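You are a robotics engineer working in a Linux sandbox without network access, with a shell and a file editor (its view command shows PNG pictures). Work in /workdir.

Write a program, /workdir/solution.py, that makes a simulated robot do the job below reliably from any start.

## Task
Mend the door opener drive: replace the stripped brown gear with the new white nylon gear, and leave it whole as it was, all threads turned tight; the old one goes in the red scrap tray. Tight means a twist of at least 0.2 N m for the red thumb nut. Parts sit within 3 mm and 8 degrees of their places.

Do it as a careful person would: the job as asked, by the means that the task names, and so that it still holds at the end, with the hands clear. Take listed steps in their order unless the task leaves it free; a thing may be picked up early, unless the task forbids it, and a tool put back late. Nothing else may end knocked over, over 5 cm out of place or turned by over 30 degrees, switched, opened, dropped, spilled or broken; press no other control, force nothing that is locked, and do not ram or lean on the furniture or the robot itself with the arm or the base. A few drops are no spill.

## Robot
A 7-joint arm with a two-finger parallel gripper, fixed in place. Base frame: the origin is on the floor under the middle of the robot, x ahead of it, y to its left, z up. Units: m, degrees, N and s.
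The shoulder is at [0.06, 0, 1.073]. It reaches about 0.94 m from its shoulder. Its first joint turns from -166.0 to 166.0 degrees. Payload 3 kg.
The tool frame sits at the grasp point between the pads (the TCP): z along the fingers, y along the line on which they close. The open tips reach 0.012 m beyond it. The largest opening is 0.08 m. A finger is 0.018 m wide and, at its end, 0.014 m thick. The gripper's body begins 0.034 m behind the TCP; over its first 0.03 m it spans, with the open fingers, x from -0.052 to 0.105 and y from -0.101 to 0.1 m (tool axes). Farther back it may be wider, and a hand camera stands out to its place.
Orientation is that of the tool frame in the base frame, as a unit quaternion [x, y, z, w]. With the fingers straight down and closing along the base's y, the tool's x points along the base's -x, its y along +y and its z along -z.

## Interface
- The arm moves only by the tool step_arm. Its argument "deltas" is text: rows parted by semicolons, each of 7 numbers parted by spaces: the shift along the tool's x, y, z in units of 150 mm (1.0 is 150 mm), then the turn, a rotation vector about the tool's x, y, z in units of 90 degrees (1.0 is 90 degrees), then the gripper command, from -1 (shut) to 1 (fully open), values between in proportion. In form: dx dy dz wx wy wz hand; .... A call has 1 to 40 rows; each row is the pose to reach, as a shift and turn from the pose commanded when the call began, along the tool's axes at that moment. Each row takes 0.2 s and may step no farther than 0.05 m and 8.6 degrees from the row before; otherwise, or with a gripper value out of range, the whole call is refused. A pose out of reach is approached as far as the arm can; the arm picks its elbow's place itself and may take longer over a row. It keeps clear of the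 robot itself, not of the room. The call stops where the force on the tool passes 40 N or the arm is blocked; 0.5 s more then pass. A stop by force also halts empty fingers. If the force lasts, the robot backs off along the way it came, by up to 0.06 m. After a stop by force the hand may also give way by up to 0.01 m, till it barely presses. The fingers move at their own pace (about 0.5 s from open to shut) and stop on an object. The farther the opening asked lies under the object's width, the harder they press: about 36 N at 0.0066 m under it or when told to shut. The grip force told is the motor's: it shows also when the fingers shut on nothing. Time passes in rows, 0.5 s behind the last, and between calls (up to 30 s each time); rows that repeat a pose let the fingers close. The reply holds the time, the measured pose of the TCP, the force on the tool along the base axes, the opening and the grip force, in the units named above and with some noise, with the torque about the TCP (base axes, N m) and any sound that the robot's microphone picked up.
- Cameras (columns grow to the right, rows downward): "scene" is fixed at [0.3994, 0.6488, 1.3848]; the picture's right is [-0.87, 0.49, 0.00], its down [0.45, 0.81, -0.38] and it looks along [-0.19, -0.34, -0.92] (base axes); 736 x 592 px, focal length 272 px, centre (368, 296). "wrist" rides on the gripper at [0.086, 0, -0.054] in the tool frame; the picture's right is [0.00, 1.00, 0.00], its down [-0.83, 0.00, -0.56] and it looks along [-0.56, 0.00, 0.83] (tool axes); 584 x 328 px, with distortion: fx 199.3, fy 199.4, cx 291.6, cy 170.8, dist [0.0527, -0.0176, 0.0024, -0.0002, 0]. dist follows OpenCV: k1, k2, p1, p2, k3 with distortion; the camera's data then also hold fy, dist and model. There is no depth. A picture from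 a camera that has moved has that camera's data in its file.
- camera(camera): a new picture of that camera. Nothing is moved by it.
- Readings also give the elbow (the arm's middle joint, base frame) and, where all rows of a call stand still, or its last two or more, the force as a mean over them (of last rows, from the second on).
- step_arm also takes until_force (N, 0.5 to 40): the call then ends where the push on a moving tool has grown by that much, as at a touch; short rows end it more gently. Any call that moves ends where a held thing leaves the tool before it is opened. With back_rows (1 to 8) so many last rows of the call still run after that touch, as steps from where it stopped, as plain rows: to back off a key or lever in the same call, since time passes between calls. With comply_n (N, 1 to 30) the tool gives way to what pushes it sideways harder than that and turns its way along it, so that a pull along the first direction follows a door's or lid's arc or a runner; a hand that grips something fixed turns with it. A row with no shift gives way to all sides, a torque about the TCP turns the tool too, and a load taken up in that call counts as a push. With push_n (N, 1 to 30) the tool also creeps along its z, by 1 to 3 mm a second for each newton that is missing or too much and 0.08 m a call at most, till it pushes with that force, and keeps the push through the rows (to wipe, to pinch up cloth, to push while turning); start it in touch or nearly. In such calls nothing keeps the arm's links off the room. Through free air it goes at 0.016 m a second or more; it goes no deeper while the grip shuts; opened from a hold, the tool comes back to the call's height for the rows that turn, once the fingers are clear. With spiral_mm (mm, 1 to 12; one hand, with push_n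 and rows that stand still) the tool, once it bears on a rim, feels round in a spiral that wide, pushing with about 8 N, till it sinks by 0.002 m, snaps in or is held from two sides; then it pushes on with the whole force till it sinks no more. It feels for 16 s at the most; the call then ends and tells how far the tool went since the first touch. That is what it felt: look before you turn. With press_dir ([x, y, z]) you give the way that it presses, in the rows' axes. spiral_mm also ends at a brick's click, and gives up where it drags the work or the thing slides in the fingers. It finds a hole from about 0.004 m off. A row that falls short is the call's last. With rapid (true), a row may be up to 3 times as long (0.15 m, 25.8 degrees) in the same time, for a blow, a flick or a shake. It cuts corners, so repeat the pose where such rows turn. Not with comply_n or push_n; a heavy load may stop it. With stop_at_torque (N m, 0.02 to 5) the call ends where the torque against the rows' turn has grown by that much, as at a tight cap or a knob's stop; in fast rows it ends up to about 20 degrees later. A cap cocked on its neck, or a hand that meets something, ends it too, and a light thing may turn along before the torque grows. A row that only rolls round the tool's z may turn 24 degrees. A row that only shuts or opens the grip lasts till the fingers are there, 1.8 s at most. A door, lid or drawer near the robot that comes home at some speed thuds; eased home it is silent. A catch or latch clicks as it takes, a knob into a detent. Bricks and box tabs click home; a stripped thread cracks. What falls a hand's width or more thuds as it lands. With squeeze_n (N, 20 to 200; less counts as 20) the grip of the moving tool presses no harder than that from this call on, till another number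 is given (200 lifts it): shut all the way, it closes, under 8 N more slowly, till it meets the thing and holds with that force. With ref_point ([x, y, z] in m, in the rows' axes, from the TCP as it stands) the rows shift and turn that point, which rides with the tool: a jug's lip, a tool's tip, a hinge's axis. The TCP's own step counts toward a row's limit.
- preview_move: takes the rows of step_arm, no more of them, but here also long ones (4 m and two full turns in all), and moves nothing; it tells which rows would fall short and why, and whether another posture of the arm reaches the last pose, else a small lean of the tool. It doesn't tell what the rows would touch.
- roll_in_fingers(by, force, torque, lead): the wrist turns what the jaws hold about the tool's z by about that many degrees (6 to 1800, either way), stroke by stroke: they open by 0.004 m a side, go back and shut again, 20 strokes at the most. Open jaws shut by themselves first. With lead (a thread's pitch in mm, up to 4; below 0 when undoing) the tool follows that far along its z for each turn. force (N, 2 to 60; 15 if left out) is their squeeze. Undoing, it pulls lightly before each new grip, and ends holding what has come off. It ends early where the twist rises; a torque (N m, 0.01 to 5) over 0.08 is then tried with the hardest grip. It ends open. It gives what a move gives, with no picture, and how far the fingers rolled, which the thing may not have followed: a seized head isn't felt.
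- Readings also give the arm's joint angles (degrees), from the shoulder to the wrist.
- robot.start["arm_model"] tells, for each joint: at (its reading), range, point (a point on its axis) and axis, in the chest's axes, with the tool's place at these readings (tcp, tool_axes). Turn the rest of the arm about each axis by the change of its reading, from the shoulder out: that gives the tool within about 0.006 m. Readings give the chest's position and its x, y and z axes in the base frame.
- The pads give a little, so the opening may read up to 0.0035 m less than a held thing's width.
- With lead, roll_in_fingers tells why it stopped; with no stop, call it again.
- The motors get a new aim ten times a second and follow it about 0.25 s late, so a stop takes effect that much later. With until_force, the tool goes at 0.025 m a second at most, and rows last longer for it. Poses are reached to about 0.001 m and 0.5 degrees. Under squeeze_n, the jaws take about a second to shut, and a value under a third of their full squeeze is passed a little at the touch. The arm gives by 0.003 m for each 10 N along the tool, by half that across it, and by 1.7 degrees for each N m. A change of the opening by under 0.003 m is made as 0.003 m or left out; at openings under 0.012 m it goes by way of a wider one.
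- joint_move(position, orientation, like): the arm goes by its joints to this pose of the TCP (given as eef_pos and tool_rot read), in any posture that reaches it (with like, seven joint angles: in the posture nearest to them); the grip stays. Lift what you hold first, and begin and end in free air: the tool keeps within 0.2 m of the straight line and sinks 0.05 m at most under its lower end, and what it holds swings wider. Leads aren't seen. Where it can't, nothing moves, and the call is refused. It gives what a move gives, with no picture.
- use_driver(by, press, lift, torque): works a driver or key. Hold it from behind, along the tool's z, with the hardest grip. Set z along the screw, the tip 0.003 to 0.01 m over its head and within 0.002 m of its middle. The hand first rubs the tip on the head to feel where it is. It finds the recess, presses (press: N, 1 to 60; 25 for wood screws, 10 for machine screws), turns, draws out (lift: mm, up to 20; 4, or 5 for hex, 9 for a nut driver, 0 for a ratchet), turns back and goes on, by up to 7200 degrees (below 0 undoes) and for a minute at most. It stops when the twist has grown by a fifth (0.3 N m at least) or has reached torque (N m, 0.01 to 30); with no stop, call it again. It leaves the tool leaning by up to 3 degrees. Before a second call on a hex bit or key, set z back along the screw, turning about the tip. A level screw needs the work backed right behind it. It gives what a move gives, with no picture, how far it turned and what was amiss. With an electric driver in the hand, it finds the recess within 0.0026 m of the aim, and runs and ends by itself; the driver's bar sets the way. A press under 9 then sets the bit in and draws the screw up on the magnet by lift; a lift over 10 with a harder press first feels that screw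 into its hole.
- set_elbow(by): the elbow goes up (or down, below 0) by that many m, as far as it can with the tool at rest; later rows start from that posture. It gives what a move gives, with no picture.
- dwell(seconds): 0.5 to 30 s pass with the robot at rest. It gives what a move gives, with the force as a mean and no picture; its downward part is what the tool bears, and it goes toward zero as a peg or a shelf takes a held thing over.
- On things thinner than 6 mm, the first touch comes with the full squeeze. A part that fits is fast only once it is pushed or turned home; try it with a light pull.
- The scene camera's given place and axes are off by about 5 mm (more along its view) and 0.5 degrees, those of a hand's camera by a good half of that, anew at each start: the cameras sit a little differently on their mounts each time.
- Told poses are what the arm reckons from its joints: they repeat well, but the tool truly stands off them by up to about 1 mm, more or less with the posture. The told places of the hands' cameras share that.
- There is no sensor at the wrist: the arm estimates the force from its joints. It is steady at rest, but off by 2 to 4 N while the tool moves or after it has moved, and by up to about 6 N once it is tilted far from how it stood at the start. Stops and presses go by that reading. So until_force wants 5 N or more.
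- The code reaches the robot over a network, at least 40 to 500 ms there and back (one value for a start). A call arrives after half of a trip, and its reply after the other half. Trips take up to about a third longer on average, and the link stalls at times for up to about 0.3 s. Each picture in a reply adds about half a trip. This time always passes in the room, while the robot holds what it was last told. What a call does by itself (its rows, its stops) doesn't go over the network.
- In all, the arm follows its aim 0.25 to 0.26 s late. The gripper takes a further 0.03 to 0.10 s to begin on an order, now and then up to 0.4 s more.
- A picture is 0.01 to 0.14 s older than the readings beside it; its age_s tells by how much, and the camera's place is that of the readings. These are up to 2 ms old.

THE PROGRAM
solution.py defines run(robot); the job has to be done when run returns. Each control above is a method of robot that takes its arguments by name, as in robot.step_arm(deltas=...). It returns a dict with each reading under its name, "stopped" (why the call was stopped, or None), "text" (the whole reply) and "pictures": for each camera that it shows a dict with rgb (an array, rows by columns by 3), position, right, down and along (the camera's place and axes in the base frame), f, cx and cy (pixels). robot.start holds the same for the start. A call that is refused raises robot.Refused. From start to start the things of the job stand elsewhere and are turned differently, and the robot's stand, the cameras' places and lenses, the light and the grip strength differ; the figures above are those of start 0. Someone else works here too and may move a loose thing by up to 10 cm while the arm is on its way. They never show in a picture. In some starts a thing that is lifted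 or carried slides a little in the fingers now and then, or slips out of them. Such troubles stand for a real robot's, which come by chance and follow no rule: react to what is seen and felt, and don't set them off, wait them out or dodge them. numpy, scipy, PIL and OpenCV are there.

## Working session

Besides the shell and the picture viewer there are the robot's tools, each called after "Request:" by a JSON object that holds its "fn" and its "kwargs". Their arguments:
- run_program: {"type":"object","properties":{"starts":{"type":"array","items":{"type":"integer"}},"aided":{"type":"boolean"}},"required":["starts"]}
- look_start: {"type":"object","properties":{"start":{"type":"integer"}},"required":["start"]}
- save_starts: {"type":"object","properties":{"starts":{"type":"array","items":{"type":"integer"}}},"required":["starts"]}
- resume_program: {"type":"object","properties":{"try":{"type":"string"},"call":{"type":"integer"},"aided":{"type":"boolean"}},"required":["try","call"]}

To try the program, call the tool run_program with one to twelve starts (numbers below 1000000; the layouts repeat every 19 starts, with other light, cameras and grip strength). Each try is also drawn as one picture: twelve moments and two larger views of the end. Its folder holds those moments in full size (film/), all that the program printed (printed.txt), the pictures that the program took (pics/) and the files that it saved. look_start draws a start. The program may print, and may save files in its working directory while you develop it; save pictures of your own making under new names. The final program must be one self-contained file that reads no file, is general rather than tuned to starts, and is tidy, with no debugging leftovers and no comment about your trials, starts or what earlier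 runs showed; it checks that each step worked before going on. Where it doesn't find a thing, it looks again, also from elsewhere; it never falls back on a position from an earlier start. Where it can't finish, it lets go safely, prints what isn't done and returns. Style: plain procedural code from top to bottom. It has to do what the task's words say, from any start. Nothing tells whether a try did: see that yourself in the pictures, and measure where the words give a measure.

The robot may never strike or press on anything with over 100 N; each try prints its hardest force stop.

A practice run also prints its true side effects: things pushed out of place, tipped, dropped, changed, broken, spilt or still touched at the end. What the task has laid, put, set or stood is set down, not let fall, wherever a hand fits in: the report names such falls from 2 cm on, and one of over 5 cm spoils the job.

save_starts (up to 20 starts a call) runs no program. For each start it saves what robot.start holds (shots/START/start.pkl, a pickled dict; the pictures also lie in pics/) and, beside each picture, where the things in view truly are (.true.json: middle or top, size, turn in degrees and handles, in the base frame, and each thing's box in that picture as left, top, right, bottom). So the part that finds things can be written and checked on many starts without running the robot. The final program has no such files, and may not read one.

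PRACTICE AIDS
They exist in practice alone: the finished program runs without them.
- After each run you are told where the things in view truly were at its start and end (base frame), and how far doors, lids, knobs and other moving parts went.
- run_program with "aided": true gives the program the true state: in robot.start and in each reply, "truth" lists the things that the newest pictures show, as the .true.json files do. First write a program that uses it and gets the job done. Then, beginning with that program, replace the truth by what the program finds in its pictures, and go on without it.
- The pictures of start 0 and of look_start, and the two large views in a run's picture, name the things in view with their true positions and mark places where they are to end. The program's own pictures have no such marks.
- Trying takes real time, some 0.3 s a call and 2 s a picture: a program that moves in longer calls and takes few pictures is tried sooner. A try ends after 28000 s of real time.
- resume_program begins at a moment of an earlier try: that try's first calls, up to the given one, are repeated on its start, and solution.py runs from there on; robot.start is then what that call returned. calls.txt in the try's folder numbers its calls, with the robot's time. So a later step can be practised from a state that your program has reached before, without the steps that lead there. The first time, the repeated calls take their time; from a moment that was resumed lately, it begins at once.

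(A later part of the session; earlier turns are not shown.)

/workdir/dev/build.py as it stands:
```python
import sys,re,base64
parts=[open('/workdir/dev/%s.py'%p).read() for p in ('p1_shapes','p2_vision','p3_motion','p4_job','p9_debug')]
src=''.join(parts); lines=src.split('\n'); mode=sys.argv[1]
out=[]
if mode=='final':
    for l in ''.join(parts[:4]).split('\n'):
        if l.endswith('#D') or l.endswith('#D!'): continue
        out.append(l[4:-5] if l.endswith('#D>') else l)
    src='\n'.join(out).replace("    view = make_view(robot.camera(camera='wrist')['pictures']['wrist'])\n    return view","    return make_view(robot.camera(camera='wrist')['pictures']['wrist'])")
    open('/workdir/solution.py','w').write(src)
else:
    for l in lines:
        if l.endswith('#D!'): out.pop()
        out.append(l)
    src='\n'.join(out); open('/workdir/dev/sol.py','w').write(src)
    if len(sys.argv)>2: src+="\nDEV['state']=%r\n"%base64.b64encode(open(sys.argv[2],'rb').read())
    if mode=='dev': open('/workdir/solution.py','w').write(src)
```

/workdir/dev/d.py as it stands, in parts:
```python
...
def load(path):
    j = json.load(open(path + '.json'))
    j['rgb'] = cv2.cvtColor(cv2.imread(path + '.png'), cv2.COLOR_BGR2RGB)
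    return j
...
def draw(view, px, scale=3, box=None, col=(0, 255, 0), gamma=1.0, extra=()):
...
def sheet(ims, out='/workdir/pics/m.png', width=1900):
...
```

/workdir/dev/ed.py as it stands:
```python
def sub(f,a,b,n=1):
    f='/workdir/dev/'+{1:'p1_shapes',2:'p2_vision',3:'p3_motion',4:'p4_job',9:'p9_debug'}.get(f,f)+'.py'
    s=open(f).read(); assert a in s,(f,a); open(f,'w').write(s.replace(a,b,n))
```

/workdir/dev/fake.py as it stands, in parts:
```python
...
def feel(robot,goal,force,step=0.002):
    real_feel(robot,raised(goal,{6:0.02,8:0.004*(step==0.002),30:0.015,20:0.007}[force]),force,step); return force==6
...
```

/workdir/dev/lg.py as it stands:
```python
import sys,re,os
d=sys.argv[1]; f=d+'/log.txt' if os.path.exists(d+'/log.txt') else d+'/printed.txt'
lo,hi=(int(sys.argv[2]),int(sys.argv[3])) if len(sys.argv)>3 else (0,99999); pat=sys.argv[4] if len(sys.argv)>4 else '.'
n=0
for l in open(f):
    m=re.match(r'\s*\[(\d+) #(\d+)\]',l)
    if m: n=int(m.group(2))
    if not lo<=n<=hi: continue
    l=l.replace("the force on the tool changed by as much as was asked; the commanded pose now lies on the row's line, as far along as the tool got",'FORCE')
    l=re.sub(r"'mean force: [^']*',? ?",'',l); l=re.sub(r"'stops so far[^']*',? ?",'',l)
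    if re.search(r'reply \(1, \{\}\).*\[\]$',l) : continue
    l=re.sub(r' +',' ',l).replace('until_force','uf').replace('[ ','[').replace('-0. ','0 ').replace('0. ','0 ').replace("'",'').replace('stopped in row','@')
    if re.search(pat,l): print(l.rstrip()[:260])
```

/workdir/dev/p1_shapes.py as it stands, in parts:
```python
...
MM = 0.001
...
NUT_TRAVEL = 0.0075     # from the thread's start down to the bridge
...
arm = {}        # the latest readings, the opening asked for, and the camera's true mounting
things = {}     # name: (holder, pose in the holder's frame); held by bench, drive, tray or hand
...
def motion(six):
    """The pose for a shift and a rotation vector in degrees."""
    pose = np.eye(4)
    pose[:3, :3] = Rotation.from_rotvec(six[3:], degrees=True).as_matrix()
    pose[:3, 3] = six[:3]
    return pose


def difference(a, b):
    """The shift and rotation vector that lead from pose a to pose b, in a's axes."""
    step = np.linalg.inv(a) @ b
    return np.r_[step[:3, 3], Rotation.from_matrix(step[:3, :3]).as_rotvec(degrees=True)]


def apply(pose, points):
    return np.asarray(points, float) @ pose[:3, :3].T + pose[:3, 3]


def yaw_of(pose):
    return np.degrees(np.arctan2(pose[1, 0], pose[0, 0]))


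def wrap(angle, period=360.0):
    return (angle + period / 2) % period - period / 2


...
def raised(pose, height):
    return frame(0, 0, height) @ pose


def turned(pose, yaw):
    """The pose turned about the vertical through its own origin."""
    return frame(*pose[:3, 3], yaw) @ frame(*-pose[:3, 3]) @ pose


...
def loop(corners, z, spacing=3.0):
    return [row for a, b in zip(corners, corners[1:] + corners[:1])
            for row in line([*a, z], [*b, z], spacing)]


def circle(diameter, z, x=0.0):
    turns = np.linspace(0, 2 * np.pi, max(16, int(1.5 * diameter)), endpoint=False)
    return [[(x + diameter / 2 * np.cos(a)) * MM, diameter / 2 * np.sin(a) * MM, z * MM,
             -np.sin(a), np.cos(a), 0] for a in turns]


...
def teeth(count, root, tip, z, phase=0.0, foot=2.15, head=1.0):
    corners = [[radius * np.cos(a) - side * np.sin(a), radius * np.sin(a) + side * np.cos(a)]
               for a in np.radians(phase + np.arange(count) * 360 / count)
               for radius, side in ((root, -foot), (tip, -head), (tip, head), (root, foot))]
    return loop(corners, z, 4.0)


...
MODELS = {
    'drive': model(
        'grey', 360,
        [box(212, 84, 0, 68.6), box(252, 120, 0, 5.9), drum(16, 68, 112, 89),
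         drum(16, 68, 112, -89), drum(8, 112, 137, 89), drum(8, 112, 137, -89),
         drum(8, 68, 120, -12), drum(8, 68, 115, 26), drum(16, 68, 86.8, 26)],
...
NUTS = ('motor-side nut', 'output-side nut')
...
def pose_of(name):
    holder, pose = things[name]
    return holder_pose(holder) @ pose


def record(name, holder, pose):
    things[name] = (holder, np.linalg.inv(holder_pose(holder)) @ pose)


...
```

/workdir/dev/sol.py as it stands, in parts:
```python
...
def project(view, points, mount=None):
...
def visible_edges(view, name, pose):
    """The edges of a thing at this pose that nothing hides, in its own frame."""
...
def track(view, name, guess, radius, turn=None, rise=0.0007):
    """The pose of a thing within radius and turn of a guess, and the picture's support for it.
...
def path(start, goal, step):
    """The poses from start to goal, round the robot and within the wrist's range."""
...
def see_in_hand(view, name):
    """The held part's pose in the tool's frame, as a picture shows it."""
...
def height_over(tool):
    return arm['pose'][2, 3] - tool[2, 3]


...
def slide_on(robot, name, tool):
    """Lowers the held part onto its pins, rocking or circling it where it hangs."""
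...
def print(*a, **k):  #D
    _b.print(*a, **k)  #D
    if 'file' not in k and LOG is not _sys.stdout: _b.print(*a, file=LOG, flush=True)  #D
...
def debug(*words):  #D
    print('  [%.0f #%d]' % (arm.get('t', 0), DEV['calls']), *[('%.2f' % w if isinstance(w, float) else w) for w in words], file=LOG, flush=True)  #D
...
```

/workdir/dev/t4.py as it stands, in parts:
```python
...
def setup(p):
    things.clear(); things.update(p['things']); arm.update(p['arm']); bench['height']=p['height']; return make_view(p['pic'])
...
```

```bash
cd /workdir && cat dev/d.py dev/t4.py dev/show.py; python3 dev/lg.py runs/017_start3 190 212 "inspect|truth"; python3 -c "
import pickle;s=pickle.load(open('shots/1/start.pkl','rb'));print([j['range'] for j in s['arm_model']['joints']] if 'joints' in s['arm_model'] else s['arm_model'])"
```

```text
import json, pickle, cv2, numpy as np, sys
sys.path.insert(0, '/workdir/dev'); sys.path.insert(0, '/workdir')
from scipy.spatial.transform import Rotation
al = np.array([-0.56, 0, 0.83]); al /= np.linalg.norm(al)
def load(path):
    j = json.load(open(path + '.json'))
    j['rgb'] = cv2.cvtColor(cv2.imread(path + '.png'), cv2.COLOR_BGR2RGB)
    return j
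def toolpose(st):
    T = np.eye(4); T[:3, :3] = Rotation.from_quat(st['tool_rot']).as_matrix(); T[:3, 3] = st['eef_pos']; return T
def log(s):
    return pickle.load(open(f'/workdir/runs/{"011" if s <= 12 else "012"}_start{s}/log.pkl', 'rb'))
def draw(view, px, scale=3, box=None, col=(0, 255, 0), gamma=1.0, extra=()):
    im = (255 * (view['rgb'][..., ::-1] / 255.) ** gamma).astype(np.uint8)
    if box is None:
        lo = np.maximum(px.min(0) - 12, 0).astype(int); hi = np.minimum(px.max(0) + 12, [584, 328]).astype(int); box = (*lo, *hi)
    x0, y0, x1, y1 = box
    im = cv2.resize(im[y0:y1, x0:x1], None, fx=scale, fy=scale, interpolation=cv2.INTER_CUBIC)
    for pp, c in [(px, col)] + list(extra):
        for p in pp:
            q = ((p - [x0, y0] + 0.5) * scale - 0.5) * 16
            cv2.circle(im, (int(q[0]), int(q[1])), 20, c, -1, cv2.LINE_AA, 4)
    return im
def sheet(ims, out='/workdir/pics/m.png', width=1900):
    rows, cur = [], []
    for i in ims:
        if cur and sum(c.shape[1] for c in cur) + i.shape[1] > width: rows.append(cur); cur = []
        cur.append(i)
    rows.append(cur); R = []
    for r in rows:
        h = max(i.shape[0] for i in r)
        R.append(np.hstack([cv2.copyMakeBorder(i, 0, h - i.shape[0], 0, 2, 0) for i in r]))
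    w = max(r.shape[1] for r in R)
    cv2.imwrite(out, np.vstack([cv2.copyMakeBorder(r, 0, 2, 0, w - r.shape[1], 0) for r in R]))
import sys,time; sys.path.insert(0,'/workdir/dev')
from d import *; import sol as S
from sol import *
K=np.array([1000]*3+[1]*3)
def setup(p):
    things.clear(); things.update(p['things']); arm.update(p['arm']); bench['height']=p['height']; return make_view(p['pic'])
if __name__=='__main__':
  for d in sys.argv[1:]:
    for p in pickle.load(open(f'/workdir/runs/{d}/pics.pkl','rb')):
        v=setup(p)
        for n in held_by('hand'):
            sq=v['tool']@np.linalg.inv(square_grip(n)); dr=v['tool']@things[n][1]
            a,sa=track(v,n,dr,0.004,min(MODELS[n]['pitch']/2,6),0.0)
            e=visible_edges(v,n,a); b=refine(v,e,a,[.003,.003,.003,0,0,3*(MODELS[n]['pitch']>0)]); c=refine(v,e,b,[.003,.003,.003,1,3,3*(MODELS[n]['pitch']>0)])
            f=lambda q:(difference(sq,q)*K)
            print(p['call'],n[:8].ljust(8),'dead',f(dr)[[0,1,2,5]].round(1),'zfix',f(a)[[0,1,5]].round(1),'%.2f'%sa,'zfree',f(b)[[0,2]].round(1),'tilt',f(c)[[0,2,3,4]].round(1),'%.2f'%support(v,placed(c,e)))
import sys; sys.path.insert(0,'/workdir/dev')
from d import *
ims=[]
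for a in sys.argv[1:]:
    s,k=a.split(':'); L=log(int(s))
    ims.append(L[int(k)]['pic']['rgb'][...,::-1].copy())
sheet(ims,width=1800)
 [698 #195] inspect collar drive [0 0 2.3 0 0 0 ] edges 0.57
 [698 #195] truth collar [0.4 -0.9 2.9 0 ] tilt 0 edges 0.57
 [724 #211] inspect collar drive [0 0.01 1.26 0 0 0 ] edges 0.57
 [724 #211] truth collar [0 -0.7 1.8 0 ] tilt 0 edges 0.57
{'at': [0.68, -51.93, 32.41, 141.75, 25.0, 85.78, 20.13], 'range': [[-164.0, 164.0], [-99.0, 99.0], [-164.0, 164.0], [6.0, 174.0], [-164.0, 164.0], [-33.0, 179.0], [-209.0, 119.0]], 'point': [[0.06, 0.0, 0.0], [0.06, 0.0, 0.0], [-0.1887, -0.0029, 0.1949], [-0.1463, 0.0418, 0.2497], [0.2064, 0.2081, 0.2963], [0.2064, 0.2081, 0.2963], [0.2892, 0.2384, 0.1894]], 'axis': [[0.0, 0.0, 1.0], [-0.0118, 0.9999, 0.0], [-0.7872, -0.0093, 0.6167], [-0.3405, 0.8403, -0.4219], [0.9365, 0.3429, -0.0728], [-0.3439, 0.939, -0.0004], [0.0009, -0.0001, -1.0]], 'slides': [False, False, False, False, False, False, False], 'tcp': [0.2892, 0.2383, 0.0894], 'tool_axes': [[-1.0, 0.0002, -0.0009], [0.0002, 1.0, -0.0001], [0.0009, -0.0001, -1.0]]}
```

```bash
cd /workdir && cat > dev/ov.py <<'EOF'
# usage: ov.py run:call:name[:raw] ...   overlays of the recorded pose on the picture
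import sys; sys.path.insert(0,'/workdir/dev')
from t4 import *
import functools
@functools.lru_cache(None)
def pics(d): return {p['call']:p for p in pickle.load(open(f'/workdir/runs/{d}/pics.pkl','rb'))}
if __name__=='__main__':
  ims=[]
  for a in sys.argv[1:]:
    d,c,*n=a.split(':'); v=setup(pics(d)[int(c)])
    if not n: ims.append(v['rgb'][...,::-1].copy()); continue
    n=[k for k in MODELS if k.startswith(n[0])][0]; pose=pose_of(n)
    px=project(v,apply(pose,visible_edges(v,n,pose)[:,:3]))
    lo=np.maximum(px.min(0)-14,0).astype(int); hi=np.minimum(px.max(0)+14,[584,328]).astype(int); box=(*lo,*hi); sc=max(1,int(420/(hi-lo).max()))
    ims+= [draw(v,px[:0],sc,box),draw(v,px,sc,box)]
  sheet(ims,width=1800)
EOF
python3 dev/ov.py 017_start3:195:collar 017_start3:211:collar 017_start13:16:sproc 017_start13:299:sproc
```

```text
(no output)
```

View /workdir/pics/m.png

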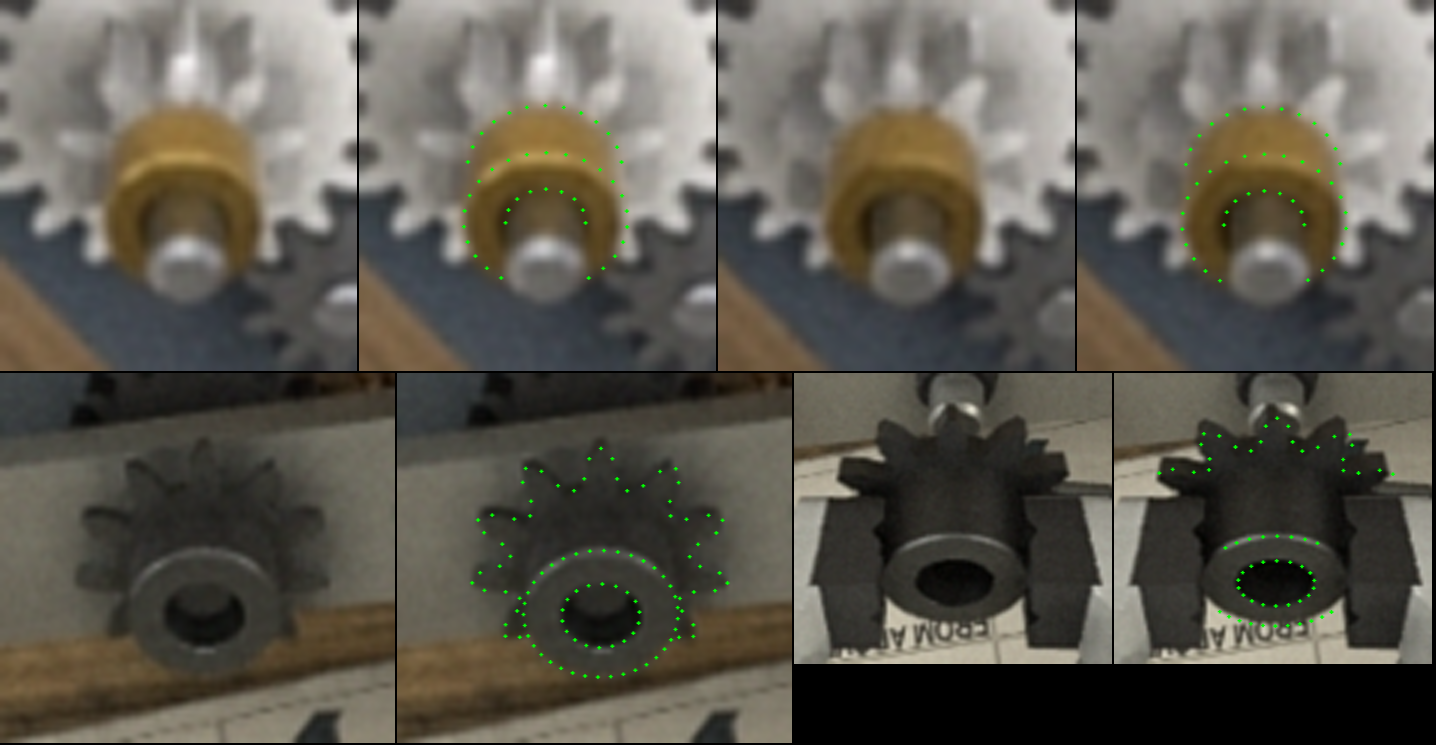

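```bash
cd /workdir && python3 - <<'EOF'
import sys; sys.path.insert(0,'/workdir/dev')
from ed import sub
sub(1,"teeth(11, 14.8, 21.8, 3.7, 0, 3.0, 1.4) + circle(24, 18) + circle(12.1, 18),","teeth(11, 14.8, 21.8, 3.7, 0, 3.0, 1.4) + teeth(11, 14.8, 21.8, 0.3, 0, 3.0, 1.4)\n        + circle(24, 18) + circle(12.1, 18),")
sub(3,"arm.update(pose=pose, opening=reply['opening'])","arm.update(pose=pose, opening=reply['opening'], wrist=-reply['joint angles'][6])\n    arm['snapped'] |= 'snap' in reply.get('text', '')")
sub(3,"""    twist = 45 + wrap(yaw_of(motion([0, 0, 0, *-lean]) @ tool) - bearing - 225)
""","""    middle = np.clip(45, arm['wrist'] - 130, arm['wrist'] + 130)
    twist = middle + wrap(yaw_of(motion([0, 0, 0, *-lean]) @ tool) - bearing - 180 - middle)
""")
sub(3,"-100 < twist < 190","-85 < twist < 175")
sub(4,"arm.update(mount=np.eye(4), jaws=0.08, tight=set())","arm.update(mount=np.eye(4), jaws=0.08, tight=set(), snapped=False)")
sub(4,"""            pose, score = max((pose, score), higher, key=lambda fit: fit[1])
""","""            pose, score = max((pose, score), higher, key=lambda fit: fit[1])
        debug('   height', (pose[2, 3] - guess[2, 3]) * 1000)  #D
        if pose[2, 3] < guess[2, 3] + 0.004:
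            pose[2, 3] = guess[2, 3]
""")
sub(4,"""    sight = see_in_hand(view, name)
    if np.linalg.norm((sight - first_sight)[:3, 3]) > 0.0008:
        raise RuntimeError('the %s slid in the fingers' % name)
    record(name, 'hand', turned(pose_of(name), difference(things[name][1], sight)[5]))
""","""    if np.linalg.norm((see_in_hand(view, name) - first_sight)[:3, 3]) > 0.001:
        raise RuntimeError('the %s slid in the fingers' % name)
""")
sub(4,"""    slide_on(robot, name, tool)
    if name == 'sprocket':
        feel(robot, raised(arm['pose'], -0.015), 30)
        debug('pressed, high by', height_over(tool) * 1000)  #D
""","""    arm['snapped'] = False
    slide_on(robot, name, tool)
    if name == 'sprocket':
        press_home(robot, name)
        debug('pressed, high by', height_over(tool) * 1000)  #D
""")
sub(4,"""def fit(robot""","""def press_home(robot, name):
    for force in (24, 34):
        feel(robot, raised(arm['pose'], -0.015), force, 0.001)
        if arm['snapped']:
            return
    raise RuntimeError('the %s does not snap home' % name)


def fit(robot""")
sub(4,"rest = NUT_TRAVEL * (name in NUTS)","rest = MODELS[name].get('rest', 0) * MM")
sub(4,"""        if stopped and 'rose to the torque' in stopped:
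            return arm['tight'].add(name)
""","""        debug('tighten, high by', height_over(tool) * 1000)  #D
        if stopped and 'rose to the torque' in stopped:
            if height_over(tool) > 0.005:
                break
            return arm['tight'].add(name)
""")
sub(1,"NUT_TRAVEL = 0.0075     # from the thread's start down to the bridge\n","")
sub(1,"turn=-90, free=20)","turn=-90, free=20, rest=7.5)")
sub(1,"turn=-90, free=22)","turn=-90, free=22, rest=2)")
sub(1,"""# part, the tool's turn against the drive, and the lift that frees the part from its pins.""","""# part, the tool's turn against the drive, the lift that frees the part from its pins, and the
# height at which it comes to rest before it is screwed or pressed home.""")
sub('fake',"text='t: 0')","text='snap',**{'joint angles':[0]*7})")
sub('fake',"30:0.015","24:0.015")
sub(9,"extra = [l[:260]","extra = [l[:300]")
EOF
python3 dev/build.py dev && python3 dev/fake.py $(seq 1 19) 2>&1 | grep -v mended | cut -c1-60; python3 dev/t4.py 017_start13 017_start1| grep sproc
```

```text
1 t 361 calls 211 cpu 4 sprocket(29,-117,-89) motor-si(-97,-
2 t 369 calls 217 cpu 4 sprocket(50,-113,-89) motor-si(-66,-
3 t 366 calls 217 cpu 4 sprocket(50,-113,-89) motor-si(-178,
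4 t 350 calls 209 cpu 4 sprocket(34,-111,-89) motor-si(-106,
5 t 360 calls 213 cpu 4 sprocket(35,-115,-89) motor-si(-81,-
6 t 360 calls 215 cpu 4 sprocket(45,-111,-89) motor-si(-104,
7 t 366 calls 215 cpu 4 sprocket(18,-112,-89) motor-si(-181,
8 t 364 calls 216 cpu 4 sprocket(26,-114,-89) motor-si(-102,
9 t 363 calls 215 cpu 5 sprocket(17,-112,-89) motor-si(-176,
10 t 359 calls 213 cpu 4 sprocket(23,-118,-89) motor-si(-103
11 t 360 calls 215 cpu 4 sprocket(52,-112,-89) motor-si(-86,
12 t 372 calls 219 cpu 4 sprocket(45,-111,-89) motor-si(-104
13 t 395 calls 233 cpu 4 sprocket(32,-112,-89) motor-si(-75,
14 t 358 calls 216 cpu 4 sprocket(31,-116,-89) motor-si(-127
15 t 362 calls 214 cpu 4 sprocket(19,-112,-89) motor-si(-88,
16 t 389 calls 226 cpu 4 sprocket(17,-115,-89) motor-si(-102
17 t 366 calls 216 cpu 4 sprocket(23,-111,-89) motor-si(-173
18 t 395 calls 224 cpu 4 sprocket(35,-115,-89) motor-si(-190
19 t 395 calls 227 cpu 4 sprocket(21,-119,-89) motor-si(-84,
295 sprocket dead [ 0.2  0.   0.3 -0.3] zfix [0.7 0.1 2.5] 0.54 zfree [-0.9 -0.7] tilt [-1.2 -0.9 -0.   0.4] 0.59
299 sprocket dead [ 0.2  0.   0.3 -0.3] zfix [ 0.9  0.  -4.7] 0.50 zfree [0.8 0.2] tilt [ 0.6  0.1 -0.2  0. ] 0.51
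275 sprocket dead [ 0.3 -0.   0.2 -0. ] zfix [-1.1 -0.1  2.8] 0.66 zfree [-1.2  0. ] tilt [-1.7 -0.1 -0.   0.9] 0.66
279 sprocket dead [ 0.3 -0.   0.2 -0. ] zfix [-0.9  0.   1.7] 0.60 zfree [-1.4 -0.2] tilt [-1.7 -0.3  0.   0.5] 0.61
```

```bash
cd /workdir && cat > dev/x/sp.py <<'EOF'
import sys; sys.path.insert(0,'/workdir/dev')
from ov import *
cases=[('017_start13',16),('017_start13',30),('017_start13',291),('017_start13',295),('017_start13',299),('017_start13',308),('017_start1',14),('017_start1',28),('017_start1',270),('017_start1',275),('017_start1',279),('017_start1',288)]
def ev(edges,show=False):
    MODELS['sprocket']['edges']=np.array(edges); out=[]
    for d,c in cases:
        p=pics(d)[c]; v=setup(p); g=pose_of('sprocket')
        q,s=track(v,'sprocket',g,0.003,10)
        t=[t for t in p['truth'] if 'sprocket' in t['name']]
        out.append((s,wrap(yaw_of(q)-t[0]['yaw'],360/11) if t else np.nan))
    out=np.array(out)
    return out
def tt(prof,z):
    corners=[[r*np.cos(a)-s*np.sin(a),r*np.sin(a)+s*np.cos(a)] for a in np.radians(np.arange(11)*360/11) for r,s in [(r,-s) for r,s in prof]+prof[::-1]]
    return loop(corners,z,4.0)
for prof in ([(14.8,3),(21.8,1.4)],[(14.8,3.5),(21.8,1.4)],[(14.8,3),(21.3,2.0)],[(14.8,3.5),(21.3,2.0)],[(15.5,3.2),(21.3,1.8)],[(14.8,2.4),(21.8,1.4)],[(14.8,3),(19.3,2.5),(21.8,.8)],[(15.5,3),(19.3,2.5),(22,1)]):
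    o=ev(tt(prof,3.7)+tt(prof,.3)+circle(24,18)+circle(12.1,18)); print(prof,'%.3f'%o[:,0].mean(),o[:,1].round(1))
EOF
python3 dev/x/sp.py
```

```text
[(14.8, 3), (21.8, 1.4)] 0.519 [-0.1 -1.2 -1.6  0.3 -5.9 -0.3  0.2  2.3 -1.8  1.1 -0.8 -0.4]
[(14.8, 3.5), (21.8, 1.4)] 0.530 [-0.2 -0.4 -0.6  1.2 -6.1 -0.3 -0.2 -0.5 -0.5  1.4 -0.7 -0.6]
[(14.8, 3), (21.3, 2.0)] 0.496 [-0.3 -0.7  0.5  1.4 -5.7  0.  -0.1  2.3 -1.3  1.4 -1.2 -1. ]
[(14.8, 3.5), (21.3, 2.0)] 0.502 [-0.1 -0.3  0.2  1.5 -6.  -0.  -0.2  1.5 -0.4  2.  -6.1 -0.9]
[(15.5, 3.2), (21.3, 1.8)] 0.513 [-0.2 -0.6 -0.4  1.1 -5.8 -0.2 -0.1 -0.3 -0.7  2.3  0.3 -0.9]
[(14.8, 2.4), (21.8, 1.4)] 0.517 [ 0.1  2.  -1.   0.1  0.8 -0.6  0.6  1.  -0.7  0.8 -0.9 -0. ]
[(14.8, 3), (19.3, 2.5), (21.8, 0.8)] 0.506 [-0.7 -0.7 -0.5  0.6  0.3  0.1 -0.2 -0.5 -1.7  0.9 -0.5 -0.1]
[(15.5, 3), (19.3, 2.5), (22, 1)] 0.539 [-0.3 -0.4 -0.4  0.5 -1.3 -0.1  0.3 -0.4 -1.3  0.9 -0.2 -0.2]
```

```bash
cd /workdir && sed -i 's/0, 3.0, 1.4)/0, 3.5, 1.4)/g' dev/p1_shapes.py && python3 dev/build.py dev
```

```text
(no output)
```

Request:
{"fn": "run_program", "kwargs": {"starts": [4,5,6,7,8,9,16,19], "aided": true}}

```text
start 4: the program ran to its end; ended at 1068 s after 291 calls; force stops 0; side effects: none; picture: runs/018_start4/film.png
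truly, at the start (base frame, m): white nylon gear middle [0.558, 0.069, 0.754], turned -125.0 degrees; output gear middle [0.616, 0.279, 0.854], turned -57.0 degrees; gear bridge middle [0.601, 0.3, 0.858], turned -57.0 degrees; red thumb nut middle [0.553, 0.375, 0.873], turned -57.0 degrees; red thumb nut middle [0.65, 0.226, 0.873], turned -57.0 degrees; drive sprocket middle [0.616, 0.278, 0.879], turned -57.0 degrees; stripped brown gear middle [0.595, 0.31, 0.826], turned -57.0 degrees; scrap tray top [0.381, 0.503, 0.744], turned -95.0 degrees; red scrap tray middle [0.381, 0.503, 0.755], turned -95.0 degrees; motor pinion middle [0.574, 0.342, 0.819], turned to 0.0 degrees (shut 0.0, open 360.0)
truly, at the end (base frame, m): white nylon gear middle [0.594, 0.309, 0.826], turned -57.0 degrees; output gear middle [0.614, 0.278, 0.854], turned -56.0 degrees; gear bridge middle [0.601, 0.3, 0.858], turned -57.0 degrees; red thumb nut middle [0.552, 0.374, 0.873], turned -158.0 degrees; red thumb nut middle [0.649, 0.225, 0.873], turned 165.0 degrees; drive sprocket middle [0.615, 0.278, 0.879], turned -54.0 degrees; stripped brown gear middle [0.379, 0.483, 0.758], turned -89.0 degrees; scrap tray top [0.381, 0.503, 0.744], turned -95.0 degrees; motor pinion middle [0.573, 0.342, 0.819], turned to 0.0 degrees (shut 0.0, open 360.0); door opener drive middle [0.6, 0.3, 0.809], turned -57.0 degrees
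truly, parts that move: motor pinion turns from 0 (shut) to 360 (open) degrees: 0 at the start, 0 to 0 on the way, 0 at the end
The drive is mended and the old gear is in the scrap tray.

start 5: the program ran to its end; ended at 1057 s after 296 calls; force stops 0; side effects: none; picture: runs/018_start5/film.png
truly, at the start (base frame, m): white nylon gear middle [0.73, 0.398, 0.754], turned -47.0 degrees; output gear middle [0.546, 0.462, 0.854], turned -47.0 degrees; gear bridge middle [0.528, 0.481, 0.858], turned -47.0 degrees; red thumb nut middle [0.468, 0.546, 0.873], turned -47.0 degrees; red thumb nut middle [0.589, 0.415, 0.873], turned -47.0 degrees; drive sprocket middle [0.546, 0.461, 0.879], turned -47.0 degrees; stripped brown gear middle [0.52, 0.489, 0.826], turned -47.0 degrees; scrap tray top [0.396, 0.672, 0.744], turned -78.0 degrees
truly, at the end (base frame, m): white nylon gear middle [0.52, 0.489, 0.826], turned 25.0 degrees; output gear middle [0.546, 0.461, 0.854], turned -48.0 degrees; gear bridge middle [0.528, 0.48, 0.858], turned -48.0 degrees; red thumb nut middle [0.468, 0.546, 0.873], turned -145.0 degrees; red thumb nut middle [0.589, 0.415, 0.873], turned 176.0 degrees; drive sprocket middle [0.546, 0.461, 0.879], turned -46.0 degrees; stripped brown gear middle [0.398, 0.675, 0.758], turned -72.0 degrees; scrap tray top [0.396, 0.672, 0.744], turned -78.0 degrees; motor pinion middle [0.494, 0.517, 0.819], turned to -0.0 degrees (shut 0.0, open 360.0); door opener drive middle [0.528, 0.48, 0.809], turned -47.0 degrees
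truly, parts that move: motor pinion turns from 0 (shut) to 360 (open) degrees: 0 at the start, 0 to 0 on the way, -0 at the end
The drive is mended and the old gear is in the scrap tray.

start 6: the program ran to its end; ended at 1148 s after 294 calls; force stops 0; side effects: none; picture: runs/018_start6/film.png
truly, at the start (base frame, m): white nylon gear middle [0.709, 0.339, 0.754], turned 28.0 degrees; output gear middle [0.6, 0.461, 0.854], turned -52.0 degrees; gear bridge middle [0.584, 0.481, 0.858], turned -52.0 degrees; red thumb nut middle [0.529, 0.551, 0.873], turned -52.0 degrees; red thumb nut middle [0.638, 0.411, 0.873], turned -52.0 degrees; drive sprocket middle [0.6, 0.46, 0.879], turned -52.0 degrees; stripped brown gear middle [0.576, 0.491, 0.826], turned -52.0 degrees; scrap tray top [0.397, 0.655, 0.744], turned -36.0 degrees; motor pinion middle [0.553, 0.521, 0.819], turned to 0.0 degrees (shut 0.0, open 360.0)
truly, at the end (base frame, m): white nylon gear middle [0.576, 0.49, 0.826], turned -16.0 degrees; output gear middle [0.598, 0.46, 0.854], turned -52.0 degrees; gear bridge middle [0.583, 0.48, 0.858], turned -52.0 degrees; red thumb nut middle [0.528, 0.551, 0.873], turned -163.0 degrees; red thumb nut middle [0.637, 0.41, 0.873], turned 176.0 degrees; drive sprocket middle [0.599, 0.459, 0.879], turned -47.0 degrees; stripped brown gear middle [0.395, 0.651, 0.758], turned -60.0 degrees; scrap tray top [0.397, 0.655, 0.744], turned -36.0 degrees; motor pinion middle [0.552, 0.52, 0.819], turned to -0.0 degrees (shut 0.0, open 360.0); door opener drive middle [0.583, 0.48, 0.809], turned -52.0 degrees
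truly, parts that move: motor pinion turns from 0 (shut) to 360 (open) degrees: 0 at the start, 0 to 0 on the way, -0 at the end
The drive is mended and the old gear is in the scrap tray.

start 7: the program ran to its end; ended at 1137 s after 309 calls; force stops 0; side effects: none; picture: runs/018_start7/film.png
truly, at the start (base frame, m): white nylon gear middle [0.603, -0.203, 0.754], turned -90.0 degrees; output gear middle [0.623, 0.07, 0.854], turned -76.0 degrees; gear bridge middle [0.617, 0.095, 0.858], turned -76.0 degrees; red thumb nut middle [0.595, 0.181, 0.873], turned -76.0 degrees; red thumb nut middle [0.639, 0.009, 0.873], turned -76.0 degrees; drive sprocket middle [0.623, 0.069, 0.879], turned -76.0 degrees; stripped brown gear middle [0.614, 0.107, 0.826], turned -76.0 degrees; scrap tray top [0.53, 0.399, 0.744], turned -43.0 degrees; red scrap tray middle [0.53, 0.399, 0.755], turned -43.0 degrees
truly, at the end (base frame, m): white nylon gear middle [0.613, 0.107, 0.826], turned -4.0 degrees; output gear middle [0.622, 0.07, 0.854], turned -75.0 degrees; gear bridge middle [0.616, 0.095, 0.858], turned -76.0 degrees; red thumb nut middle [0.594, 0.181, 0.873], turned -91.0 degrees; red thumb nut middle [0.637, 0.009, 0.873], turned 141.0 degrees; drive sprocket middle [0.622, 0.07, 0.879], turned -72.0 degrees; stripped brown gear middle [0.536, 0.404, 0.758], turned -82.0 degrees; scrap tray top [0.53, 0.399, 0.744], turned -43.0 degrees; motor pinion middle [0.604, 0.144, 0.819], turned to 0.0 degrees (shut 0.0, open 360.0); door opener drive middle [0.616, 0.095, 0.809], turned -76.0 degrees
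truly, parts that move: motor pinion turns from 0 (shut) to 360 (open) degrees: 0 at the start, 0 to 0 on the way, 0 at the end
Trying again: the motor-side nut slipped.
The drive is mended and the old gear is in the scrap tray.

start 8: the program ran to its end; ended at 1195 s after 293 calls; force stops 0; side effects: none; picture: runs/018_start8/film.png
truly, at the start (base frame, m): white nylon gear middle [0.625, 0.223, 0.754], turned 63.0 degrees; output gear middle [0.66, 0.411, 0.854], turned -53.0 degrees; gear bridge middle [0.644, 0.432, 0.858], turned -53.0 degrees; red thumb nut middle [0.591, 0.503, 0.873], turned -53.0 degrees; red thumb nut middle [0.697, 0.361, 0.873], turned -53.0 degrees; drive sprocket middle [0.66, 0.411, 0.879], turned -53.0 degrees; stripped brown gear middle [0.637, 0.442, 0.826], turned -53.0 degrees; scrap tray top [0.48, 0.656, 0.744], turned -57.0 degrees; motor pinion middle [0.614, 0.472, 0.819], turned to 0.0 degrees (shut 0.0, open 360.0); door opener drive middle [0.644, 0.432, 0.809], turned -53.0 degrees
truly, at the end (base frame, m): white nylon gear middle [0.637, 0.441, 0.826], turned 127.0 degrees; output gear middle [0.659, 0.411, 0.854], turned -53.0 degrees; gear bridge middle [0.644, 0.431, 0.858], turned -53.0 degrees; red thumb nut middle [0.591, 0.503, 0.873], turned -167.0 degrees; red thumb nut middle [0.697, 0.36, 0.873], turned 145.0 degrees; drive sprocket middle [0.659, 0.41, 0.879], turned -52.0 degrees; stripped brown gear middle [0.476, 0.652, 0.758], turned -81.0 degrees; scrap tray top [0.48, 0.656, 0.744], turned -57.0 degrees; motor pinion middle [0.614, 0.472, 0.819], turned to -0.0 degrees (shut 0.0, open 360.0); door opener drive middle [0.644, 0.432, 0.809], turned -53.0 degrees
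truly, parts that move: motor pinion turns from 0 (shut) to 360 (open) degrees: 0 at the start, 0 to 0 on the way, -0 at the end
The drive is mended and the old gear is in the scrap tray.

start 9: the program ran to its end; ended at 1091 s after 327 calls; force stops 0; side effects: none; picture: runs/018_start9/film.png
truly, at the start (base frame, m): white nylon gear middle [0.588, 0.451, 0.754], turned 124.0 degrees; output gear middle [0.395, 0.494, 0.854], turned -32.0 degrees; gear bridge middle [0.373, 0.508, 0.858], turned -32.0 degrees; red thumb nut middle [0.297, 0.555, 0.873], turned -32.0 degrees; red thumb nut middle [0.448, 0.461, 0.873], turned -32.0 degrees; drive sprocket middle [0.395, 0.494, 0.879], turned -32.0 degrees; stripped brown gear middle [0.362, 0.514, 0.826], turned -32.0 degrees; scrap tray top [0.134, 0.676, 0.744], turned -55.0 degrees; motor pinion middle [0.33, 0.534, 0.819], turned to 0.0 degrees (shut 0.0, open 360.0)
truly, at the end (base frame, m): white nylon gear middle [0.362, 0.513, 0.826], turned 108.0 degrees; output gear middle [0.394, 0.493, 0.854], turned -28.0 degrees; gear bridge middle [0.372, 0.507, 0.858], turned -32.0 degrees; red thumb nut middle [0.297, 0.555, 0.873], turned -129.0 degrees; red thumb nut middle [0.448, 0.46, 0.873], turned -164.0 degrees; drive sprocket middle [0.394, 0.493, 0.879], turned -31.0 degrees; stripped brown gear middle [0.148, 0.661, 0.758], turned -48.0 degrees; scrap tray top [0.134, 0.676, 0.744], turned -55.0 degrees; motor pinion middle [0.33, 0.534, 0.819], turned to 1.2 degrees (shut 0.0, open 360.0); door opener drive middle [0.372, 0.507, 0.809], turned -32.0 degrees
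truly, parts that move: motor pinion turns from 0 (shut) to 360 (open) degrees: 0 at the start, 0 to 1.2 on the way, 1.2 at the end
Trying again: the sprocket slipped.
Trying again: the sprocket slid in the fingers.
The drive is mended and the old gear is in the scrap tray.

start 16: the program ran to its end; ended at 709 s after 211 calls; force stops 2, the hardest at 40 N; side effects: none; picture: runs/018_start16/film.png
truly, at the start (base frame, m): white nylon gear middle [0.883, 0.266, 0.754], turned 113.0 degrees; output gear middle [0.651, 0.334, 0.854], turned -59.0 degrees; gear bridge middle [0.638, 0.356, 0.858], turned -59.0 degrees; red thumb nut middle [0.592, 0.432, 0.873], turned -59.0 degrees; red thumb nut middle [0.684, 0.28, 0.873], turned -59.0 degrees; drive sprocket middle [0.651, 0.334, 0.879], turned -59.0 degrees; stripped brown gear middle [0.631, 0.366, 0.826], turned -59.0 degrees; scrap tray top [0.461, 0.533, 0.744], turned -81.0 degrees; motor pinion middle [0.612, 0.399, 0.819], turned to 0.0 degrees (shut 0.0, open 360.0)
truly, at the end (base frame, m): white nylon gear middle [0.883, 0.266, 0.754], turned 113.0 degrees; output gear middle [0.608, 0.176, 0.767], turned -149.0 degrees; gear bridge middle [0.472, 0.266, 0.746], turned -59.0 degrees; thrust collar middle [0.578, 0.566, 0.746], turned -81.0 degrees; red thumb nut middle [0.488, 0.386, 0.749], turned -154.0 degrees; red thumb nut middle [0.727, 0.205, 0.749], turned -89.0 degrees; drive sprocket middle [0.549, 0.281, 0.749], turned -50.0 degrees; stripped brown gear middle [0.467, 0.513, 0.758], turned -75.0 degrees; scrap tray top [0.461, 0.533, 0.744], turned -81.0 degrees; motor pinion middle [0.612, 0.399, 0.819], turned to 0.0 degrees (shut 0.0, open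 360.0); door opener drive middle [0.638, 0.357, 0.809], turned -59.0 degrees
truly, parts that move: motor pinion turns from 0 (shut) to 360 (open) degrees: 0 at the start, 0 to 0 on the way, 0 at the end
Trying again: the bridge slipped.
Trying again: the output gear slipped.
Trying again: a move was stopped: stopped in row 11: the arm was blocked (forearm on something outside); the commanded pose is now the measured one.
Trying again: a move was stopped: stopped in row 10: the arm was blocked (forearm on something outside); the commanded pose is now the measured one.
Trying again: a move was stopped: stopped in row 11: the arm was blocked (forearm on something outside); the commanded pose is now the measured one.
Trying again: a move was stopped: stopped in row 10: the force on the tool passed its limit at 40 N (the readings are from after the stop); the commanded pose is now the measured one.
Trying again: a move was stopped: stopped in row 11: the arm was blocked (forearm on something outside); the commanded pose is now the measured one.
Trying again: a move was stopped: stopped in row 10: the arm was blocked (forearm on something outside); the commanded pose is now the measured one.
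Trying again: a move was stopped: stopped in row 10: the force on the tool passed its limit at 40 N (the readings are from after the stop); the commanded pose is now the measured one.
Trying again: a move was stopped: stopped in row 9: the arm was blocked; the commanded pose is now the measured one.
Stopped: the white gear could not be brought to the drive.
Not done: white gear to the drive, collar to the drive, output gear to the drive, bridge to the drive, output-side nut to the drive, motor-side nut to the drive, sprocket to the drive.

start 19: the program ran to its end; ended at 1129 s after 327 calls; force stops 0; side effects: none; picture: runs/018_start19/film.png
truly, at the start (base frame, m): white nylon gear middle [0.76, 0.534, 0.754], turned -2.0 degrees; output gear middle [0.534, 0.582, 0.854], turned -40.0 degrees; gear bridge middle [0.514, 0.599, 0.858], turned -40.0 degrees; thrust collar middle [0.504, 0.607, 0.846], turned -40.0 degrees; red thumb nut middle [0.445, 0.656, 0.873], turned -40.0 degrees; red thumb nut middle [0.582, 0.542, 0.873], turned -40.0 degrees; drive sprocket middle [0.534, 0.582, 0.879], turned -40.0 degrees; stripped brown gear middle [0.504, 0.607, 0.826], turned -40.0 degrees; scrap tray top [0.287, 0.767, 0.744], turned -76.0 degrees
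truly, at the end (base frame, m): white nylon gear middle [0.504, 0.607, 0.826], turned -40.0 degrees; output gear middle [0.533, 0.582, 0.854], turned -39.0 degrees; gear bridge middle [0.513, 0.599, 0.858], turned -40.0 degrees; red thumb nut middle [0.445, 0.655, 0.873], turned -153.0 degrees; red thumb nut middle [0.582, 0.542, 0.873], turned 159.0 degrees; drive sprocket middle [0.533, 0.582, 0.879], turned -38.0 degrees; stripped brown gear middle [0.292, 0.751, 0.758], turned -70.0 degrees; scrap tray top [0.287, 0.767, 0.744], turned -76.0 degrees; motor pinion middle [0.475, 0.63, 0.819], turned to 0.0 degrees (shut 0.0, open 360.0); door opener drive middle [0.513, 0.599, 0.809], turned -40.0 degrees
truly, parts that move: motor pinion turns from 0 (shut) to 360 (open) degrees: 0 at the start, 0 to 0 on the way, 0 at the end
Trying again: the bridge slipped.
The drive is mended and the old gear is in the scrap tray.
```

```bash
cd /workdir; for s in 7 9 16 19; do echo == $s; grep -n -B2 -A6 "mishap.*\(slipped\|slid\)" runs/018_start$s/log.txt | grep -v "^--\|Trying" | sed 's/^[0-9]*[-:] *//; s/  */ /g' | cut -c1-190; done
```

```text
== 7
[243 #44] reply (20, {}) z 881.0 F [-0.7, -0.8, 1.0] T [0.06, -0.19, 0.06] open 0.0 ['heard: thud', 'stopped in row 13: the held thing left the tool; the commanded pose is now the measured o
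[243 #44] mishap the motor-side nut slipped
[244 #45] reply (1, {}) z 880.9 F [0.8, 0.2, 0.4] T [-0.05, -0.03, -0.01] open 33.9 []
[246 #47] reply (1, {}) z 880.9 F [0.8, 0.2, 0.2] T [-0.06, -0.04, -0.01] open 42.0 []
[250 #49] inspect motor-side nut bench [-5.54 0.02 -0. -0. -0. 0. ] edges 0.81
[250 #49] truth motor-side nut [-0. -0.1 -1. -0. ] tilt 0 edges 0.81
[250 #49] STEP ('output-side nut', 'bench') left 12
[254 #52] drive moved [-0.33 -0.06 0.25 0. 0. 0.13] edges 0.73
== 9
[1029 #283] reply (5, {}) z 772.9 F [1.4, -0.7, 0.7] T [-0.06, 0.07, -0.21] open 0.0 ['stopped in row 5: the held thing left the tool; the commanded pose is now the measured one']
[1029 #283] mishap the sprocket slipped
[1030 #284] reply (1, {}) z 772.8 F [1.3, -0.8, 0.6] T [-0.06, 0.05, -0.2] open 34.1 []
[1033 #286] reply (1, {}) z 802.8 F [-0.2, -0.5, 0.3] T [-0.01, -0.19, -0.31] open 40.0 []
[1034 #288] inspect sprocket bench [-0.77 0.97 0.22 0. 0. 3.4 ] edges 0.56
[1034 #288] truth sprocket [ 0.2 -0.7 -0.8 -1.4] tilt 0 edges 0.56
[1039 #291] reply (10, {'until_force': 8}) z 757.6 F [0.5, -0.9, 1.6] T [0.04, -0.02, -0.29] open 40.0 []
[1040 #292] reply (1, {}) z 758.0 F [1.3, -1.0, 2.7] T [-0.03, -0.11, -0.23] open 22.9 []
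[1045 #297] in hand sprocket [ 2.54 0.09 0.01 -0.01 -0. 3.48] edges 0.45
[1045 #297] mishap the sprocket slid in the fingers
[1052 #301] reply (13, {'until_force': 8}) z 772.6 F [0.1, -0.9, 1.3] T [-0.08, -0.2, -0.22] open 22.9 []
[1056 #302] reply (36, {'until_force': 6}) z 759.3 F [0.4, -1.3, 2.4] T [-0.15, -0.05, -0.18] open 22.9 ["stopped in row 17: the force on the tool changed by as much as was asked; the comman
[1056 #302] set down sprocket True high by 1.52
[1057 #303] reply (1, {}) z 759.4 F [0.6, -0.6, 0.5] T [-0.14, -0.12, -0.18] open 39.7 []
[1060 #307] inspect sprocket bench [0.86 0.46 0.3 0. 0. 5.7 ] edges 0.56
[1060 #307] truth sprocket [-0.2 -0.9 -0.7 -0.1] tilt 0 edges 0.56
== 16
[472 #84] reply (9, {}) z 899.4 F [0.4, 1.5, 0.3] T [-0.13, 0.07, 0.03] open 0.0 ['stopped in row 9: the held thing left the tool; the commanded pose is now the measured one']
[472 #84] mishap the bridge slipped
[473 #85] reply (1, {}) z 899.5 F [0.5, 1.6, 0.4] T [-0.15, 0.13, 0.02] open 33.8 []
[475 #87] reply (1, {}) z 899.5 F [0.6, 1.6, 0.3] T [-0.16, 0.12, 0.03] open 52.1 []
[476 #89] drive moved [-0.36 -0.27 0.17 0. 0. -0.01] edges 0.43
[476 #89] height 18.66
[476 #89] inspect bridge drive [ 0.01 0.04 18.66 0. 0. 1.63] edges 0.41
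[476 #89] truth bridge [-1.1 -0.2 3. 1.6] tilt 13 edges 0.41
[516 #111] reply (2, {}) z 928.5 F [-0.3, 0.8, -0.5] T [-0.01, 0.01, -0.01] open 0.0 ['stopped in row 2: the held thing left the tool; the commanded pose is now the measured one']
[516 #111] mishap the output gear slipped
[517 #112] reply (1, {}) z 928.5 F [-0.2, 0.7, -0.5] T [-0.01, 0.0, 0.0] open 33.8 []
[519 #114] reply (1, {}) z 928.5 F [-0.2, 0.7, -0.5] T [-0.01, 0.01, -0.01] open 36.9 []
[520 #116] drive moved [-0.12 -0.03 0.18 0. 0. 0.04] edges 0.64
[520 #116] height -0.06
[520 #116] inspect output gear drive [ 0.01 -0.01 0. 0. 0. 0.61] edges 0.40
[520 #116] truth output gear [-0.5 0.1 -0.7 -0.4] tilt 0 edges 0.40
== 19
[709 #240] reply (3, {}) z 808.3 F [1.1, -0.1, -1.6] T [0.2, 0.14, 0.0] open 0.0 ['stopped in row 3: the held thing left the tool; the commanded pose is now the measured one']
[709 #240] mishap the bridge slipped
[710 #241] reply (1, {}) z 808.2 F [1.0, 0.0, -1.6] T [0.21, 0.1, 0.0] open 33.9 []
[712 #243] reply (1, {}) z 808.1 F [1.1, 0.1, -1.6] T [0.19, 0.1, -0.01] open 52.0 []
[713 #245] inspect bridge bench [ 1.21 -2.26 0.71 0. 0. 0.76] edges 0.95
[713 #245] truth bridge [-0.5 0.3 -0.4 -0.1] tilt 0 edges 0.95
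[718 #247] reply (10, {'until_force': 8}) z 752.5 F [0.3, -0.5, -0.4] T [0.02, 0.1, 0.19] open 52.0 []
[719 #248] reply (1, {}) z 752.6 F [0.1, -1.1, -0.3] T [0.14, 0.19, 0.22] open 35.8 []
```

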